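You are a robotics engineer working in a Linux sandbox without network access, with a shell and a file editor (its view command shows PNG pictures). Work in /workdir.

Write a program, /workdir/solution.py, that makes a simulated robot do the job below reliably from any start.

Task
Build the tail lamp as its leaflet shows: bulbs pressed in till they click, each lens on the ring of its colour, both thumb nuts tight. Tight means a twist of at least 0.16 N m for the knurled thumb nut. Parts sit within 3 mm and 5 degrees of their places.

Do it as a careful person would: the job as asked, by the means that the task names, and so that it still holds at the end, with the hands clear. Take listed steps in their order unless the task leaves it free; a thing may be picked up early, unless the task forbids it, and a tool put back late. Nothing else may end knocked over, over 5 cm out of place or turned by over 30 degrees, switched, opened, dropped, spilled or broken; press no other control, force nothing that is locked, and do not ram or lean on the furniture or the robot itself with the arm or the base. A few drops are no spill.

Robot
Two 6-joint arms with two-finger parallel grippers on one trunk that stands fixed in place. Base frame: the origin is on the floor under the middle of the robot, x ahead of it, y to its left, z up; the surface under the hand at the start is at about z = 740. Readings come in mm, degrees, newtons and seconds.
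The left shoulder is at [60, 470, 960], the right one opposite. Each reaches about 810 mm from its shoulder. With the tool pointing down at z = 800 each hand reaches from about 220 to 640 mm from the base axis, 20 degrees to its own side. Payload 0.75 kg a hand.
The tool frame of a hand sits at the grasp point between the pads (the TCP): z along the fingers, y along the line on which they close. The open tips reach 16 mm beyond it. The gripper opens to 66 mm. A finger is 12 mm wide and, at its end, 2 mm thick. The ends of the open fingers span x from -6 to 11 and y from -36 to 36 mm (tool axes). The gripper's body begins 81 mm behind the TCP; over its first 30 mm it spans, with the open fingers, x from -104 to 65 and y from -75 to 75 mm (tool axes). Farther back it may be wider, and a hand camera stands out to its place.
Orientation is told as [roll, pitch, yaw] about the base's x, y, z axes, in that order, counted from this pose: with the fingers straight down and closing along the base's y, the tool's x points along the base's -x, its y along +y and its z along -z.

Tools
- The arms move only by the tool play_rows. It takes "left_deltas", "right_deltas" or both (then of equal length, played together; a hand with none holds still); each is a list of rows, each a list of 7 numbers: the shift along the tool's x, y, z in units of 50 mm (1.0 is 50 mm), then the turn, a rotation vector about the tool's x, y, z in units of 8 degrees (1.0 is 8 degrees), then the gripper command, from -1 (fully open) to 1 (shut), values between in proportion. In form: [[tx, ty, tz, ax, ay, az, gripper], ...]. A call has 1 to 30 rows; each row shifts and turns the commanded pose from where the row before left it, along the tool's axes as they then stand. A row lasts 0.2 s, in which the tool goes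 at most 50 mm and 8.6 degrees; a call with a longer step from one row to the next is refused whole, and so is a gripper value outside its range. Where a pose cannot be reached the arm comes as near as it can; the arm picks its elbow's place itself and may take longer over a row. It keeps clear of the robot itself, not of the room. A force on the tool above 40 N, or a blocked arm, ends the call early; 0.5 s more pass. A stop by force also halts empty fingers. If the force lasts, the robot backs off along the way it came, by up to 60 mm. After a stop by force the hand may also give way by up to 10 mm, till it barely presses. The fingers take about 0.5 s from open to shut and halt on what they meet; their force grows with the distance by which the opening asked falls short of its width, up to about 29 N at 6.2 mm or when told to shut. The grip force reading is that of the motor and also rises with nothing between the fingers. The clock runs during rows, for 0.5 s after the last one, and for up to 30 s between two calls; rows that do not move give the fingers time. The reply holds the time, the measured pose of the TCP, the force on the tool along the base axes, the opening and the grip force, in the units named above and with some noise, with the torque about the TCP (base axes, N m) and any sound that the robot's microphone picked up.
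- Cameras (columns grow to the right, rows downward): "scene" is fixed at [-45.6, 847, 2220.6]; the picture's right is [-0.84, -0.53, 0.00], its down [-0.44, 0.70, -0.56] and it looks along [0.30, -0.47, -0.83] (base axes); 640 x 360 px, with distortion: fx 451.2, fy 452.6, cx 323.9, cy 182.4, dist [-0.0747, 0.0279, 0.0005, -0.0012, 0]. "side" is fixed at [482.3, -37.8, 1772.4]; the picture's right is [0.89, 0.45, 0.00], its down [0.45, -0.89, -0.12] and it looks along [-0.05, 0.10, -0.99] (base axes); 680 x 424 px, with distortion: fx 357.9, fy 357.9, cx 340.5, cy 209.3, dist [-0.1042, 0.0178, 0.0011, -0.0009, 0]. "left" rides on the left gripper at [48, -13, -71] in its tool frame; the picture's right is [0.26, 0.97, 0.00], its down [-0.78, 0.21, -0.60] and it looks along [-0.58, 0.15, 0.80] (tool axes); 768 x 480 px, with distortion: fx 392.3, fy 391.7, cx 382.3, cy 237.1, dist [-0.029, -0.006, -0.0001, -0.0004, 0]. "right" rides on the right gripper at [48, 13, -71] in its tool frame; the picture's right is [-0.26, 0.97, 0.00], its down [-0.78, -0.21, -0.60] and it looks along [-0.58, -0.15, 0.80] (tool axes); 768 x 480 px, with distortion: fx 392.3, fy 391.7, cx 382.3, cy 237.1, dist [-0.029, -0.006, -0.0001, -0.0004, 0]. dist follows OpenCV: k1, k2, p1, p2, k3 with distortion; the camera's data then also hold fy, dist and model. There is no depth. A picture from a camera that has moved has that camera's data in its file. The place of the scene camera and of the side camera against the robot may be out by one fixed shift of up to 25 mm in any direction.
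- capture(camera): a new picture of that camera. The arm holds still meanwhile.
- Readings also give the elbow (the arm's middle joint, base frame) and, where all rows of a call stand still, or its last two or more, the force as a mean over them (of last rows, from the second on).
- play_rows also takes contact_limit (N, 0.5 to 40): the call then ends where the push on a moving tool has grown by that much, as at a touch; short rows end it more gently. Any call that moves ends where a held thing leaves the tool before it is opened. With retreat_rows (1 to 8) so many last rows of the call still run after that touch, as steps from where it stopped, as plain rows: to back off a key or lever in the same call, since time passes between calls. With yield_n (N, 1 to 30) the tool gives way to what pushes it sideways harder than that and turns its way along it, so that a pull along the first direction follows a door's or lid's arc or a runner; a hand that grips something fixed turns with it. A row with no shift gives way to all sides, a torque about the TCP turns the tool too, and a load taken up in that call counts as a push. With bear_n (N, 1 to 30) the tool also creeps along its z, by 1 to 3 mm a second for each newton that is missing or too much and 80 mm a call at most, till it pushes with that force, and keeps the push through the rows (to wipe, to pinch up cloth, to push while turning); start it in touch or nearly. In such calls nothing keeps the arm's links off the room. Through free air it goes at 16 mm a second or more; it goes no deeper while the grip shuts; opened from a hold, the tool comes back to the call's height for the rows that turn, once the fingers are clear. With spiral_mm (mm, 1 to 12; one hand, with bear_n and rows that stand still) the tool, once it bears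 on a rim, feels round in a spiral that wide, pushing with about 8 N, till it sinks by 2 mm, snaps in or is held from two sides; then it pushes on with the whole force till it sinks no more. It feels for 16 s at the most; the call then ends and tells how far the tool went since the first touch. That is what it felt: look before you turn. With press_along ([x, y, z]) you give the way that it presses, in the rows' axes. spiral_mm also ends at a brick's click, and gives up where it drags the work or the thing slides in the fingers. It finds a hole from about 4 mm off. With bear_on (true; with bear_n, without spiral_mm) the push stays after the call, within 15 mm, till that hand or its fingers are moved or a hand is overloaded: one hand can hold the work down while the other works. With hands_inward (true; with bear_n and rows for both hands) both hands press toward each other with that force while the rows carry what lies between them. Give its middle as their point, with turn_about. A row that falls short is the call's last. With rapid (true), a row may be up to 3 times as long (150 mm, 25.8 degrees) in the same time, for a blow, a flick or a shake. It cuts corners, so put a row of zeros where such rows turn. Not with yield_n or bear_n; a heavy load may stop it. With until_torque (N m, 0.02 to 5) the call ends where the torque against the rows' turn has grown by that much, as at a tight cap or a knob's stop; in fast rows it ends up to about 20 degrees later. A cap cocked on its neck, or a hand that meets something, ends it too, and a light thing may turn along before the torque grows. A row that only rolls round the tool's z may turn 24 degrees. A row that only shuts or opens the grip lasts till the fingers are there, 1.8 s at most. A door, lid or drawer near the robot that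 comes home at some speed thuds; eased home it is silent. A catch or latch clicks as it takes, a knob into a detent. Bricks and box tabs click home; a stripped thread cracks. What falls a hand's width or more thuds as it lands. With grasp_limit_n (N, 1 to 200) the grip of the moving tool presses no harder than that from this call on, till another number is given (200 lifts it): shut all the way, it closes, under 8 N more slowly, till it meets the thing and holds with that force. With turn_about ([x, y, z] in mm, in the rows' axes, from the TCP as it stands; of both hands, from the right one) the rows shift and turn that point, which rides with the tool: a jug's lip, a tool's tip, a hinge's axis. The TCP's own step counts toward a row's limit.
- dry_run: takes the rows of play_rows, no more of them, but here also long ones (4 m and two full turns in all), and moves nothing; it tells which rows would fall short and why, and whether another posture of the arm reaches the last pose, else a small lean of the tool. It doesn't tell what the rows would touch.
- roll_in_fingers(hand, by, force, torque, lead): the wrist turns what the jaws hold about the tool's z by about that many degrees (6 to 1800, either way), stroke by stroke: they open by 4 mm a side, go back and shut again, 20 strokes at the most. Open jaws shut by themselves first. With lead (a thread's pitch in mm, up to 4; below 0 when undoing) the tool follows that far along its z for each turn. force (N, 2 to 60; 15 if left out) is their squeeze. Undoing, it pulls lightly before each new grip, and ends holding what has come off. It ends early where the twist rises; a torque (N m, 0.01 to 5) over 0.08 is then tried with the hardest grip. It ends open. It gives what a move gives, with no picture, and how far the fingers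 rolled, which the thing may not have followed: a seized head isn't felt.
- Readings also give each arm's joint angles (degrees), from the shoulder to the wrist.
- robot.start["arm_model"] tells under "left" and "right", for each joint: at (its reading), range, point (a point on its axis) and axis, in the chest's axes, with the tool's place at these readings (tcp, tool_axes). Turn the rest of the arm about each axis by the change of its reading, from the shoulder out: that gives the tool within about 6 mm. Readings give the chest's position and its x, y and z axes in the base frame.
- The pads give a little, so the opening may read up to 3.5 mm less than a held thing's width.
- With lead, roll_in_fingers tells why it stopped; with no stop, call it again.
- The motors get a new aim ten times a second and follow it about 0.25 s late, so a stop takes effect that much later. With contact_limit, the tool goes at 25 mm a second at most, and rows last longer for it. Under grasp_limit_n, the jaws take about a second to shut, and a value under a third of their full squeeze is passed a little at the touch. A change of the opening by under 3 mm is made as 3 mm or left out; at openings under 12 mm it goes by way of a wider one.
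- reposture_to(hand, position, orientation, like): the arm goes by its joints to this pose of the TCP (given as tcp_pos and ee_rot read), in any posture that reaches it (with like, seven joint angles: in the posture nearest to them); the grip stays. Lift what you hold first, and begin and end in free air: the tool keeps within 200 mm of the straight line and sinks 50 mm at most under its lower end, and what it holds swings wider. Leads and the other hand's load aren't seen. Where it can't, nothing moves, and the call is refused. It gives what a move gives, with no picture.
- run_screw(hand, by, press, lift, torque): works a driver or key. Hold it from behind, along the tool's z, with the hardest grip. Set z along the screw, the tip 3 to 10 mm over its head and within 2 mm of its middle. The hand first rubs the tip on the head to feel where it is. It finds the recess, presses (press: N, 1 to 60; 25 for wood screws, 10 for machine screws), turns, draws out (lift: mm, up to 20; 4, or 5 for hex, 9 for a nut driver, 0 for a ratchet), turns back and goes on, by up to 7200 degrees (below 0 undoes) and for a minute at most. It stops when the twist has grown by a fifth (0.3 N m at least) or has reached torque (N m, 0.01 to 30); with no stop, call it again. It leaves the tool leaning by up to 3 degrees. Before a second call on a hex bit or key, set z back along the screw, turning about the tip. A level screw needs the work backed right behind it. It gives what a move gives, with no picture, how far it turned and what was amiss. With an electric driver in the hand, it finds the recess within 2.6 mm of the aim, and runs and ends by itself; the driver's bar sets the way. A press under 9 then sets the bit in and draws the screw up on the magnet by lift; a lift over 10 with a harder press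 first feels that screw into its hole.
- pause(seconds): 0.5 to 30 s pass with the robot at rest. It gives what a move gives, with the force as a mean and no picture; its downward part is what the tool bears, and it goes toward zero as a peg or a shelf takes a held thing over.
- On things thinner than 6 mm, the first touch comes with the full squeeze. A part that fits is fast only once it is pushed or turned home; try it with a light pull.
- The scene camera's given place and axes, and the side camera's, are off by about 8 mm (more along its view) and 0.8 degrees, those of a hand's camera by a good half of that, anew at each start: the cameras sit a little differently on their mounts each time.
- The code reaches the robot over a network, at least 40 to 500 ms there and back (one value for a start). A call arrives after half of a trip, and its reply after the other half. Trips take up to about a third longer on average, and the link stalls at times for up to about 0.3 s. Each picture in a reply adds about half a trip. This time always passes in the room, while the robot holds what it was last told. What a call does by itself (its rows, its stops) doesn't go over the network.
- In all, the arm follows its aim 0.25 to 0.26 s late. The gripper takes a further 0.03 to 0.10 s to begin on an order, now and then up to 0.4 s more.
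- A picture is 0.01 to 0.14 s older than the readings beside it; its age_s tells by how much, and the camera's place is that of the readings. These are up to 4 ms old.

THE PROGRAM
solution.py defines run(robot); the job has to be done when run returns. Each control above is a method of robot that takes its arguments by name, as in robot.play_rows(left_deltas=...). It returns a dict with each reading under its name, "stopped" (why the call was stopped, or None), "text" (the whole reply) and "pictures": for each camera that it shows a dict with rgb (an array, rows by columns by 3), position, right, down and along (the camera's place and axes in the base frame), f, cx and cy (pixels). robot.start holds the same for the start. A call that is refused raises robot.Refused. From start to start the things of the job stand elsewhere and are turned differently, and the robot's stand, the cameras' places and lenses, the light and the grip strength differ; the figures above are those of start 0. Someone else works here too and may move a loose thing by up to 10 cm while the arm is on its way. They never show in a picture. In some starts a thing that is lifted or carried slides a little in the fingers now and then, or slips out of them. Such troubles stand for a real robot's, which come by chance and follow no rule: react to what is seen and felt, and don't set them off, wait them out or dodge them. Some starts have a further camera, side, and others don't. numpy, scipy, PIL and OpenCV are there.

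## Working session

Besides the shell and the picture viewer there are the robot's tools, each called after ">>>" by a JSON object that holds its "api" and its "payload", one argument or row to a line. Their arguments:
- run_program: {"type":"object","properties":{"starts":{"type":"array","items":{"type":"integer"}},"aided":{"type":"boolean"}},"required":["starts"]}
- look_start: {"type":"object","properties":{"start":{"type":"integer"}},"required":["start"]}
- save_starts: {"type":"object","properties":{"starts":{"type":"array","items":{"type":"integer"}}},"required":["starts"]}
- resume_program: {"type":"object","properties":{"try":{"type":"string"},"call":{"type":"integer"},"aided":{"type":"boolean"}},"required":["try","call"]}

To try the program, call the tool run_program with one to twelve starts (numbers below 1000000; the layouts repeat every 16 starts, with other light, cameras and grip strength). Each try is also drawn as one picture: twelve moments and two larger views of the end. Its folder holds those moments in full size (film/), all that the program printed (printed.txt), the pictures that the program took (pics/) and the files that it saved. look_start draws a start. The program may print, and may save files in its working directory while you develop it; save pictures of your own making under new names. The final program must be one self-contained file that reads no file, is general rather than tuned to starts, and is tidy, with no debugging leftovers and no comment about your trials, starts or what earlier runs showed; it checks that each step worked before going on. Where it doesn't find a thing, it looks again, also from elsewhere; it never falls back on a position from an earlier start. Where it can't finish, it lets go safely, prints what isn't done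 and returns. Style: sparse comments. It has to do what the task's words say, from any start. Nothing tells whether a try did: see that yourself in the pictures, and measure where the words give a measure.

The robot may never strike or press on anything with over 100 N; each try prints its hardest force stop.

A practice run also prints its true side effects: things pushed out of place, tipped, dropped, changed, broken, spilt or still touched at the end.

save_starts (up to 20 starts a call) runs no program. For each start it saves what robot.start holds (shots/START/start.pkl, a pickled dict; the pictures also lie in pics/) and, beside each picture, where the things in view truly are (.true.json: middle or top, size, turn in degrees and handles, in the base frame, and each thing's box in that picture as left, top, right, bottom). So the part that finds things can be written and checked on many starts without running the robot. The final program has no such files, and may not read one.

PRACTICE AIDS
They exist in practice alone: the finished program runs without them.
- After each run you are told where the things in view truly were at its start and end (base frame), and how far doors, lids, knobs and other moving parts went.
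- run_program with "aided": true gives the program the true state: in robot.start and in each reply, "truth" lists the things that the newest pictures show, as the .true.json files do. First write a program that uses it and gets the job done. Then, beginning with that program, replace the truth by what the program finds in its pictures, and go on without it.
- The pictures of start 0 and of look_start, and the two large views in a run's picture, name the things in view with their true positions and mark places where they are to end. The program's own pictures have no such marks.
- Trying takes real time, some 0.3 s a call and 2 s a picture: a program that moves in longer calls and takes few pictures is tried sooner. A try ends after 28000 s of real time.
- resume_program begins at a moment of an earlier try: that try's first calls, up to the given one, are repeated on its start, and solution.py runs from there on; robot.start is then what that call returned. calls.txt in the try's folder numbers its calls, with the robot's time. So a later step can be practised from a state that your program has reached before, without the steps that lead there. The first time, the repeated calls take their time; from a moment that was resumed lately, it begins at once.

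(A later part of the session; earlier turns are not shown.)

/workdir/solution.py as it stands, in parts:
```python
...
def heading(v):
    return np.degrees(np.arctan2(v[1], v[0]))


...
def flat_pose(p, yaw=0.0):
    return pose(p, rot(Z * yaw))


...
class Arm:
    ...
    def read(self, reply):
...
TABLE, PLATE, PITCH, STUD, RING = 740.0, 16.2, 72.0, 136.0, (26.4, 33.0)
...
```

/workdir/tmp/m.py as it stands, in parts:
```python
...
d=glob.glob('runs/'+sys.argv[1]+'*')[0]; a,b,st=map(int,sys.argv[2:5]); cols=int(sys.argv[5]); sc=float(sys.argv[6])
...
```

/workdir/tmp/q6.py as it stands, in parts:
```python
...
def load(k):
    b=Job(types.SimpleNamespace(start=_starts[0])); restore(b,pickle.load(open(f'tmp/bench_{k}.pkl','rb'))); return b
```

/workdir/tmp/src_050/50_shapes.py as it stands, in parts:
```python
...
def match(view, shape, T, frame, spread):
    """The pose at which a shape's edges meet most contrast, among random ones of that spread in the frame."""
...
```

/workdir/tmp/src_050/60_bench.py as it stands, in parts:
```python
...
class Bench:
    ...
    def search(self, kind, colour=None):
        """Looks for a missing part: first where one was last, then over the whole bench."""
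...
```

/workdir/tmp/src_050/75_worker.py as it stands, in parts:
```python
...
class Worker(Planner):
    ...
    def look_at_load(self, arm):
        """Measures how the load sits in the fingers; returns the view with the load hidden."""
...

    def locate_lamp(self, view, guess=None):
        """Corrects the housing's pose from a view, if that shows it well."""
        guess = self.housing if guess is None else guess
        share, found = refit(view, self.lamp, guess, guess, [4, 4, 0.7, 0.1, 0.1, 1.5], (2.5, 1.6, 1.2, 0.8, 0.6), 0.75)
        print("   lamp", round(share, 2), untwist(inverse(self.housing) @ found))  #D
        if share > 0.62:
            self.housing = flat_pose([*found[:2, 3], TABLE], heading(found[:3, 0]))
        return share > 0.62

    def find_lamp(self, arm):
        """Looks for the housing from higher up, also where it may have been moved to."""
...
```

```bash
cd /workdir && awk '/view 74 /,/view 82 /' runs/050_start95/out.txt | cut -c1-150; python - <<'EOF'
import pickle,numpy as np
D=pickle.load(open('runs/050_start95/log.pkl','rb')); V=D['views']
for i in range(56,82):
    v=V[i]; h=[t for t in (v['truth'] or []) if 'housing' in t['name']]
    if h: print(i,v['side'],v['tag'][:2],h and (h[0]['centre'],h[0]['yaw']),np.round(v['housing'][:3,3],1))
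EOF
grep -n "^def refit" -A22 dev/src/*.py | cut -d- -f3- | cut -c1-190; grep -n "def approach" -A18 dev/src/*.py | cut -d- -f3- | cut -c1-190
```

```text
  view 74 c280 r look_at_load insert
   refit [0.94]   in hand 0.94 [-1.14  0.8   1.6   0.71  1.39  0.42]
   refit [0.96]   lamp 0.96 [ 0.64 -0.26  0.17  0.01 -0.01 -0.2 ]
   entry [ 0.01 -0.01 -3.15] [1.3 0.3 1.5]
   dip [-0.69  0.13 -3.19] [-1.3 -2.2  0.6]
   down [-0.92  0.13  1.49  0.08 -0.01 -0.29] [-1.2 -1.2  4.7]
   down [ 0.7   1.48  1.36  0.31 -0.36  0.16] [-1.9 -3.6  7.7]
   [286] heard: ['heard: snap']
   press 6 [-0.36 -0.23 -1.11  0.1   0.19  0.2 ] [ 0.24  1.3  13.26]
== checkpoint 7 call 289 view 75 clock 425.9
## 7 left lens
   plans [(4.6, 1.0)]
   right lean 20 yaw 54
  view 75 c291 r take fit_round
   spot orange lens orange 0.67 0.79 [-0.76 -0.04  0.  ]
  view 76 c293 r take fit_round
   spot orange lens orange 0.64 0.76 [0.45 0.34 0.  ]
   grasp error [-0.07  0.57  0.31 -0.04  0.16  0.13] [-1.6 -1.7  1.9]
   width 54.3 [-2.75 -1.6   4.86]
  view 77 c298 r look_at_load approach
   refit [0.81, 0.9]   in hand 0.9 [-0.05 -1.97  0.65 -2.68  0.16 -0.06]
   refit [0.62, 0.62, 0.68, 0.36]   lamp 0.68 [ 4.58 -6.66 -0.4   0.01  0.08  1.28]
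  view 78 c301 r look_at_load insert
   refit [0.94]   in hand 0.94 [-0.01 -0.1  -0.06 -1.27  0.14  0.04]
   refit [0.03, 0.4, 0.35, 0.34]   lamp 0.4 [-2.25  8.55  0.57 -0.11  0.01 -0.4 ]
   entry [-0.19  0.08 -4.08] [0.  0.1 1.1]
   dip [0.9  1.4  0.55] [-1.8 -1.4  6.1]
   down [ 1.99  3.26 19.29  0.78 -0.63 -0.03] [ 1.3  0.9 10.3]
  view 79 c307 r look_at_load insert
   refit [0.87]   in hand 0.87 [-0.16 -0.99  0.11 -2.46  0.25  0.08]
   refit [0.03, 0.15, 0.12, 0.23]   lamp 0.23 [33.86 24.74  0.6  -0.73  0.15  3.76]
   entry [-0.41  0.45 -1.92] [ 2.2  3.3 -0.2]
   dip [ 0.74 -1.14 -0.24] [-2.6 -4.   2.9]
   dip [ 1.16 -0.53  0.04] [-0.4 -0.7  3.8]
   dip [ 1.46  0.03 -0.07] [-3.  -4.3  4.8]
   down [ 2.44  2.58 19.34  0.44 -0.48 -0.21] [ 0.2 -0.1  8.8]
  view 80 c324 r look_at_load insert
   refit [0.85, 0.85, 0.87]   in hand 0.87 [-0.34 -0.79  0.14 -2.55  0.98 -0.54]
   refit [0.0, 0.25, 0.17, 0.23]   lamp 0.25 [-3.19  7.17 -0.06 -0.05 -0.01 -0.62]
   entry [ 0.68  0.35 -3.42] [ 0.2 -0.4 -0.7]
   dip [0.65 0.75 0.73] [ 1.3  0.7 -0.3]
   dip [0.09 0.57 0.24] [-0.5 -0.8  2. ]
   dip [0.31 0.99 0.23] [-1.4 -1.9  4.1]
   down [ 0.87  1.53 20.02  0.11 -0.14  0.05] [-4.  -4.5  5.2]
   down [ 1.84  2.94 19.89  0.52 -0.43  0.06] [-1.6 -0.5  6. ]
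  view 81 c341 r look_at_load insert
   refit [0.91]   in hand 0.91 [ 0.05  0.07 -0.01  0.2   0.05  0.06]
   refit [0.03, 0.12, 0.24, 0.22]   lamp 0.24 [12.56 28.12  2.15  0.19  0.06  5.92]
   entry [-0.47  0.08 -3.74] [0.8 0.6 0.3]
   dip [ 0.16 -0.01 -0.1 ] [-3.3 -4.8  3.7]
   dip [ 0.6   0.6  -0.12] [-2.2 -2.8  5.9]
   down [ 1.49  2.11 20.04  0.05 -0.22  0.01] [-3.3 -3.7  6.3]
   down [ 1.44  4.79 20.08  0.56 -0.37 -0.09] [-1.4 -1.1  8.2]
  view 82 c350 r look_at_load insert
56 left ['take', 'fit_bulb'] ([409.0, -26.0, 757.0], -94.0) [406.4 -31.5 740. ]
57 left ['take', 'fit_bulb'] ([409.0, -26.0, 757.0], -94.0) [406.4 -31.5 740. ]
58 left ['look_at_load', 'pass_over'] ([409.0, -26.0, 757.0], -94.0) [406.4 -31.5 740. ]
59 right ['pass_over', 'fit_bulb'] ([409.0, -26.0, 757.0], -94.0) [406.4 -31.5 740. ]
60 right ['pass_over', 'fit_bulb'] ([409.0, -26.0, 757.0], -94.0) [406.4 -31.5 740. ]
61 right ['look_at_load', 'approach'] ([409.0, -26.0, 757.0], -94.0) [406.4 -31.5 740. ]
62 right ['look_at_load', 'insert'] ([409.0, -26.0, 757.0], -94.0) [406.3 -31.6 740. ]
63 left ['take', 'fit_bulb'] ([408.0, -26.0, 757.0], -93.0) [406.7 -31.7 740. ]
64 left ['take', 'fit_bulb'] ([408.0, -26.0, 757.0], -93.0) [406.7 -31.7 740. ]
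65 right ['pass_over', 'fit_bulb'] ([408.0, -26.0, 757.0], -93.0) [406.7 -31.7 740. ]
66 right ['pass_over', 'fit_bulb'] ([408.0, -26.0, 757.0], -93.0) [406.7 -31.7 740. ]
67 right ['look_at_load', 'approach'] ([408.0, -26.0, 757.0], -93.0) [406.7 -31.7 740. ]
68 right ['look_at_load', 'insert'] ([408.0, -26.0, 757.0], -93.0) [405.7 -31.6 740. ]
69 left ['take', 'fit_bulb'] ([408.0, -25.0, 757.0], -93.0) [405.7 -31.4 740. ]
70 left ['take', 'fit_bulb'] ([408.0, -25.0, 757.0], -93.0) [405.7 -31.4 740. ]
71 right ['pass_over', 'fit_bulb'] ([408.0, -25.0, 757.0], -93.0) [405.7 -31.4 740. ]
72 right ['pass_over', 'fit_bulb'] ([408.0, -25.0, 757.0], -93.0) [405.7 -31.4 740. ]
73 right ['look_at_load', 'approach'] ([408.0, -25.0, 757.0], -93.0) [405.7 -31.4 740. ]
74 right ['look_at_load', 'insert'] ([408.0, -25.0, 757.0], -93.0) [405.8 -31.2 740. ]
75 right ['take', 'fit_round'] ([409.0, -25.0, 757.0], -93.0) [406.4 -31.5 740. ]
76 right ['take', 'fit_round'] ([409.0, -25.0, 757.0], -93.0) [406.4 -31.5 740. ]
77 right ['look_at_load', 'approach'] ([409.0, -25.0, 757.0], -93.0) [406.4 -31.5 740. ]
78 right ['look_at_load', 'insert'] ([409.0, -25.0, 757.0], -93.0) [410.4 -38.6 740. ]
79 right ['look_at_load', 'insert'] ([409.0, -25.0, 757.0], -93.0) [410.4 -38.6 740. ]
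80 right ['look_at_load', 'insert'] ([409.0, -25.0, 757.0], -93.0) [410.4 -38.6 740. ]
81 right ['look_at_load', 'insert'] ([409.0, -24.0, 757.0], -93.0) [410.4 -38.6 740. ]
dev/src/50_shapes.py:204:def refit(view, shape, T, frame, spread, reaches, good, posts=NO_POSTS):
    """Share of edges met and pose: near T if the share is good there, else the best that wider searches give."""
    options = []
    for doubt in (0, 0.6, 1.5, 3.5):
        guess = match(view, shape, T, frame, np.multiply(spread, doubt)) if doubt else T
        options.append(fit_shape(view, shape, guess, frame, spread, reaches, posts)[::-1])
        if options[-1][0] > good:
            break
    print("   refit", [round(float(o[0]), 2) for o in options], end="")  #D
    return best(options)
dev/src/75_worker.py:167:    def approach(self, arm, place, axes):
        """Carries the load to where the camera shows the housing."""
        def overview():
            return self.drawn_in(arm, arm.viewpoint(apply(self.housing, place), 230, axes, (382, 60)))
        self.travel(arm, overview())
        if not self.locate_lamp(self.look_at_load(arm)):
            self.find_lamp(arm)
            self.travel(arm, overview())

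    def insert(self, arm, target, place):
        """Brings the load down to a place on the housing; returns its seat, turned as the load is."""
        kind, entry = arm.load.kind, ENTRY[arm.load.kind]
        yaw = heading((inverse(self.housing) @ target @ arm.held)[:3, 0])
        seat = aim = flat_pose(place, 180 * round(yaw / 180) if kind == "bulb" else yaw)

        def goal(height):
            if kind == "nut":
                return pose(apply(self.housing, aim[:3, 3] + height * Z) - target[:3, :3] @ arm.held[:3, 3], target[:3, :3])
            return shifted(self.housing @ aim, height * Z) @ inverse(arm.held)
```

```bash
cd /workdir && cat tmp/m.py; python tmp/m.py 050_start95 77 79 1 2 0.8; python - <<'EOF'
import glob,re,collections,numpy as np
# lamp fit shares by caller, over the latest dev runs
S=collections.defaultdict(list)
for f in sorted(glob.glob('runs/0[345][0-9]_*/out.txt')):
    n=int(f[5:8])
    if n not in (37,38,39,41,44,49,50): continue
    tag=step=None
    for l in open(f):
        m=re.match(r'\s+view (\d+) c\d+ \w (\w+) (\w+)',l)
        if m: tag=m[3] if m[2] in('look_at_load','look_from') else m[2]; vi=m[1]
        if l.startswith('## '): step=l.split()[-1]
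        m=re.search(r'   lamp ([\d.]+) \[(.*)\]',l)
        if m: S[(tag,step)].append((float(m[1]),np.linalg.norm(np.array(m[2].split(),float)[:2]),f[5:-8],vi))
for k,v in S.items():
    s=np.array([x[0] for x in v]); print(k,len(s),np.percentile(s,[1,5,50]).round(2),[(x[0],round(x[1]),x[2][:4]+x[2][9:],x[3]) for x in v if x[0]<0.76 and x[2]!='050_start95'][:8])
EOF
```

```text
import sys,glob,os,cv2,numpy as np
d=glob.glob('runs/'+sys.argv[1]+'*')[0]; a,b,st=map(int,sys.argv[2:5]); cols=int(sys.argv[5]); sc=float(sys.argv[6])
pp=sorted((p for p in glob.glob(d+'/pics/*.png') if a<=int(os.path.basename(p).split('_')[0])<=b),key=lambda p:int(os.path.basename(p).split('_')[0]))[::st]
ims=[]
for p in pp:
    im=cv2.resize(cv2.imread(p)[::-1,::-1],None,fx=sc,fy=sc,interpolation=cv2.INTER_AREA); cv2.putText(im,os.path.basename(p)[:-4],(3,14),0,0.5,(0,255,255),1); ims.append(im)
while len(ims)%cols: ims.append(ims[0]*0)
cv2.imwrite('tmp/a.png',np.vstack([np.hstack(ims[i:i+cols]) for i in range(0,len(ims),cols)]))
('approach', 'nut') 95 [0.78 0.81 0.9 ] []
('insert', 'nut') 190 [0.75 0.77 0.86] [(0.75, 1, '039_111', '128'), (0.74, 1, '039_115', '112'), (0.75, 2, '044_127', '105'), (0.75, 1, '050_129', '109')]
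('has_caught', 'nut') 190 [0.68 0.71 0.81] [(0.64, 1, '039_111', '111'), (0.74, 4, '039_114', '109'), (0.71, 3, '039_115', '113'), (0.69, 0, '039_115', '114'), (0.68, 1, '039_116', '118'), (0.72, 1, '039_116', '119'), (0.75, 0, '039_118', '122'), (0.75, 1, '039_118', '150')]
('straddle', 'nut') 129 [0.77 0.8  0.87] []
('tighten_nut', 'nut') 81 [0.78 0.8  0.89] []
('find_lamp', 'reflector') 6 [0.96 0.96 0.97] []
('approach', 'reflector') 126 [0.89 0.91 0.98] []
('insert', 'reflector') 134 [0.75 0.81 0.93] [(0.74, 0, '039_117', '52'), (0.75, 0, '039_117', '54')]
('check_seated', 'reflector') 128 [0.82 0.86 0.95] []
('approach', 'bulb') 126 [0.76 0.78 0.84] [(0.74, 0, '039_116', '85'), (0.75, 1, '050_122', '75')]
('insert', 'bulb') 129 [0.76 0.78 0.86] []
('approach', 'lens') 127 [0.41 0.67 0.85] [(0.72, 1, '039_115', '91'), (0.75, 0, '039_116', '94'), (0.71, 1, '039_116', '99'), (0.43, 26, '039_118', '100'), (0.75, 1, '039_122', '77'), (0.4, 26, '044_118', '100'), (0.62, 2, '044_122', '81'), (0.6, 8, '044_95', '74')]
('insert', 'lens') 147 [0.24 0.28 0.8 ] [(0.32, 52, '039_111', '82'), (0.72, 0, '039_112', '93'), (0.73, 1, '039_112', '99'), (0.72, 0, '039_116', '95'), (0.68, 0, '039_117', '92'), (0.68, 0, '039_118', '103'), (0.65, 1, '039_121', '88'), (0.38, 4, '039_122', '78')]
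('check_seated', 'lens') 126 [0.66 0.72 0.78] [(0.75, 2, '039_112', '94'), (0.72, 0, '039_114', '84'), (0.73, 2, '039_115', '88'), (0.66, 1, '039_115', '93'), (0.7, 1, '039_116', '91'), (0.75, 1, '039_116', '96'), (0.66, 0, '039_116', '101'), (0.66, 3, '039_117', '98')]
('hoist_bezel', 'bezel') 42 [0.7  0.73 0.84] [(0.74, 0, '039_112', '103'), (0.69, 6, '049_118', '110'), (0.71, 3, '049_60', '103'), (0.73, 1, '049_95', '98')]
('lower_bezel', 'bezel') 84 [0.63 0.68 0.82] [(0.68, 1, '039_112', '110'), (0.71, 1, '039_115', '103'), (0.64, 1, '039_116', '111'), (0.68, 3, '039_118', '113'), (0.64, 4, '039_118', '114'), (0.72, 2, '041_128', '114'), (0.7, 1, '044_134', '112'), (0.6, 2, '049_118', '117')]
('check_seated', 'bezel') 42 [0.75 0.76 0.84] [(0.75, 1, '039_119', '99')]
('slide_lamp', 'nut') 15 [0.75 0.76 0.87] [(0.75, 2, '041_128', '169')]
('find_lamp', 'bulb') 4 [0.85 0.85 0.88] []
('find_lamp', 'lens') 7 [0.81 0.83 0.96] []
('straddle', 'back') 38 [0.82 0.84 0.88] []
('slide_lamp', 'back') 14 [0.82 0.83 0.86] []
('find_lamp', 'bezel') 1 [0.87 0.87 0.87] []
('find_lamp', 'nut') 18 [0.81 0.83 0.9 ] []
('find_lamp', 'back') 12 [0.8  0.81 0.89] []
```

View /workdir/tmp/a.png

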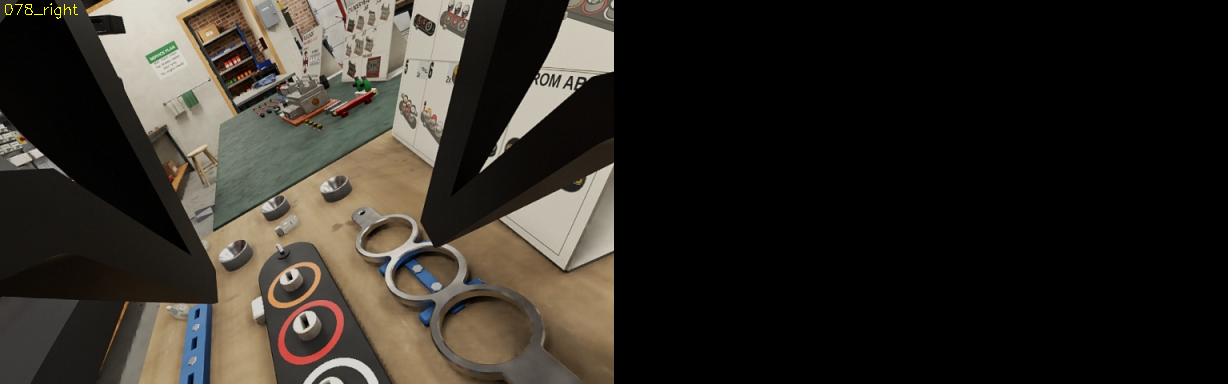

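```bash
cd /workdir && python tmp/m.py 050_start95 297 303 1 2 0.9; for r in 039_start111 039_start122 039_start118 044_start95; do echo $r; grep -A7 -B4 -m1 -E "   lamp 0\.(32|38|43|6) " runs/$r/out.txt | cut -c1-130; done
```

```text
039_start111
   refit [0.93]   in hand 0.93 [-0.11 -0.84  0.74 -2.84  0.3  -0.  ]
   refit [0.93]   lamp 0.92 [ 0.49 -1.14 -0.03  0.    0.01 -0.01]
  view 82 c342 r look_at_load insert
   refit [0.97]   in hand 0.97 [ 0.03 -0.06  0.01 -0.33 -0.02 -0.03]
   refit [0.17, 0.12, 0.09, 0.32]   lamp 0.32 [41.32 31.07  0.07  0.01 -0.4   2.22]
   entry [-0.08  0.46 -2.73] [-2.2 -2.1 -0.3]
   dip [-0.29  0.17 -0.94] [-2.3 -4.   1. ]
   dip [-0.28  0.09 -1.04] [-1.1 -2.2  1.1]
   dip [ 0.07  0.51 -2.35] [1.1 1.  1.1]
   down [ 0.76 -0.49 14.46 -0.01  0.19  0.08] [1.1 0.6 1.9]
   down [ 1.09 -0.34 11.86 -0.02  0.18 -0.12] [ 0.9 -0.1  1.5]
   down [ 0.79 -0.17  8.36 -0.01  0.18 -0.02] [1.2 0.3 0.9]
039_start122
   refit [0.87]   in hand 0.87 [-0.03 -1.18  0.04 -3.23 -0.65  0.  ]
   refit [0.7, 0.75, 0.7, 0.24]   lamp 0.75 [ 0.79  0.88  0.28 -0.03 -0.02 -0.29]
  view 78 c296 r look_at_load insert
   refit [0.85, 0.85, 0.84, 0.87]   in hand 0.87 [ 0.17 -0.36  0.01 -0.78 -0.37  0.31]
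   refit [0.35, 0.38, 0.23, 0.28]   lamp 0.38 [ 3.65  1.94 -0.31 -0.01  0.12  2.11]
   entry [-0.27  0.38 -2.55] [-2.6 -1.5 -0.4]
   dip [0.67 1.08 2.14] [-3.1 -4.5  4.2]
   dip [0.4  1.46 0.42] [-2.7 -3.   5.3]
   down [ 0.93  2.81 18.96  0.42 -0.43  0.1 ] [1.2 3.4 4. ]
   down [-0.35  1.45 12.44  0.38 -0.12  0.02] [0.7 1.4 1. ]
   down [-0.91 -0.27  6.3   0.12  0.24  0.17] [-3.  -2.2  1.2]
   down [ 0.2   0.86  2.21  0.3   0.13 -0.12] [-3.4 -4.2  1.3]
039_start118
   grasp error [-0.67 -0.15  0.12  0.    0.11  0.1 ] [-3.4 -1.3  2.3]
   width 53.9 [-3.09 -2.15  3.07]
  view 100 c415 r look_at_load approach
   refit [0.79, 0.8, 0.69, 0.49]   in hand 0.8 [ 0.22 -0.03 -1.02 -2.34 -0.31  0.01]
   refit [0.38, 0.38, 0.43, 0.32]   lamp 0.43 [-15.7   20.61   0.4    0.17  -0.27  -2.49]
  view 101 c417 r look_at_load find_lamp
   refit [0.87]   in hand 0.87 [-0.15 -0.75  0.29 -1.15  0.08  0.05]
   refit [0.96]   lamp 0.96 [ 0.44  0.56 -0.06 -0.    0.    0.23]
  view 102 c421 r look_at_load insert
   refit [0.84, 0.82, 0.83, 0.84]   in hand 0.84 [-0.13  0.   -0.13 -0.26  0.21  0.02]
   refit [0.76]   lamp 0.76 [ 0.55  0.43 -0.3  -0.    0.    0.18]
   entry [ 0.33  0.13 -2.55] [-2.1 -1.9 -0.3]
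044_start95
   grasp error [-0.38 -0.08 -0.    0.36  0.81 -0.21] [ 0.   0.2 -1.4]
   width 54.3 [ 1.45  0.65 -0.27]
  view 74 c310 r look_at_load approach
   refit [0.92]   in hand 0.92 [-0.08 -1.13  0.95 -3.59  0.52 -0.02]
   refit [0.55, 0.55, 0.6, 0.37]   lamp 0.6 [ 4.42 -6.83  0.6  -0.12  0.06  0.17]
  view 75 c312 r look_at_load find_lamp
   refit [0.94]   in hand 0.94 [-0.03 -0.09 -0.01 -0.09  0.19  0.02]
   refit [0.92]   lamp 0.92 [ 0.07 -0.35  0.02 -0.   -0.   -0.14]
  view 76 c316 r look_at_load insert
   refit [0.96]   in hand 0.96 [ 0.15  1.09 -0.66  0.42 -0.07  0.  ]
   refit [0.23, 0.2, 0.28, 0.29]   lamp 0.29 [38.42 30.78 -1.09 -0.1  -0.61  1.22]
   entry [-0.27  0.01 -3.37] [ 2.1  3.  -0.1]Traceback (most recent call last):
  File "/workdir/tmp/m.py", line 8, in <module>
    cv2.imwrite('tmp/a.png',np.vstack([np.hstack(ims[i:i+cols]) for i in range(0,len(ims),cols)]))
                            ~~~~~~~~~^^^^^^^^^^^^^^^^^^^^^^^^^^^^^^^^^^^^^^^^^^^^^^^^^^^^^^^^^^^^
    return _nx.concatenate(arrs, 0, dtype=dtype, casting=casting)
           ~~~~~~~~~~~~~~~^^^^^^^^^^^^^^^^^^^^^^^^^^^^^^^^^^^^^^^
ValueError: need at least one array to concatenate
```

View /workdir/tmp/a.png

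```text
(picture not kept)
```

```bash
cd /workdir && python - <<'EOF'
p='dev/src/75_worker.py'
s=open(p).read()
for old,new in [
('def locate_lamp(self, view, guess=None):','def locate_lamp(self, view, guess=None, least=0.62):'),
('''        if share > 0.62:
            self.housing = flat_pose([*found[:2, 3], TABLE], heading(found[:3, 0]))
        return share > 0.62
''','''        if share > least:
            self.housing = flat_pose([*found[:2, 3], TABLE], heading(found[:3, 0]))
        return share > least
'''),
('''        if not self.locate_lamp(self.look_at_load(arm)):
            self.find_lamp(arm)
''','''        if not self.locate_lamp(self.look_at_load(arm), least=0.73):
            self.find_lamp(arm)
''')]:
    assert s.count(old)==1,old
    s=s.replace(old,new)
open(p,'w').write(s)
EOF
timeout 550 python dev/mock.py; python dev/build.py; grep -n "print\|#D\|open(\|truth" solution.py; grep -n "#" solution.py | head -20; head -22 solution.py; python - <<'EOF'
import ast,re
s=open('/workdir/solution.py').read(); t=ast.parse(s)
names=[n.name for n in ast.walk(t) if isinstance(n,(ast.FunctionDef,ast.ClassDef))]
names+=[x.id for n in t.body if isinstance(n,ast.Assign) for x in ast.walk(n.targets[0]) if isinstance(x,ast.Name)]
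names+=[a.asname or a.name for n in t.body if isinstance(n,(ast.Import,ast.ImportFrom)) for a in n.names]
print('unused:',[n for n in set(names) if len(re.findall(r'\b'+n+r'\b',s))<2])
EOF
cp solution.py tmp/solution_051.py
```

```text
1 19 ; 2 36 ; 3 51 ; 4 86 ; 5 113 ; 6 140 ; 7 158 ; 8 177 ; 9 194 ; 10 222 ; 11 245 ; 12 373 ; 13 390 ; 14 519 ; 15 519 ; ok
4 47 ; 5 74 ; 6 101 ; ok
1979:        print(f"Stopped: {trouble}. Not done: {', '.join(step[0] for step in steps)}.")
"""Builds the tail lamp: reflectors, bulbs, lenses, bezel, thumb nuts. Units are mm, degrees and newtons."""
import contextlib
import functools
import itertools

import cv2
import numpy as np

X, Y, Z = np.eye(3)
DOWN = np.diag([-1.0, 1.0, -1.0])


class Trouble(Exception):
    """A step did not work."""


def unit(v):
    v = np.asarray(v, float)
    return v / (np.linalg.norm(v, axis=-1, keepdims=True) + 1e-12)


def length(v):
unused: ['__str__']
```

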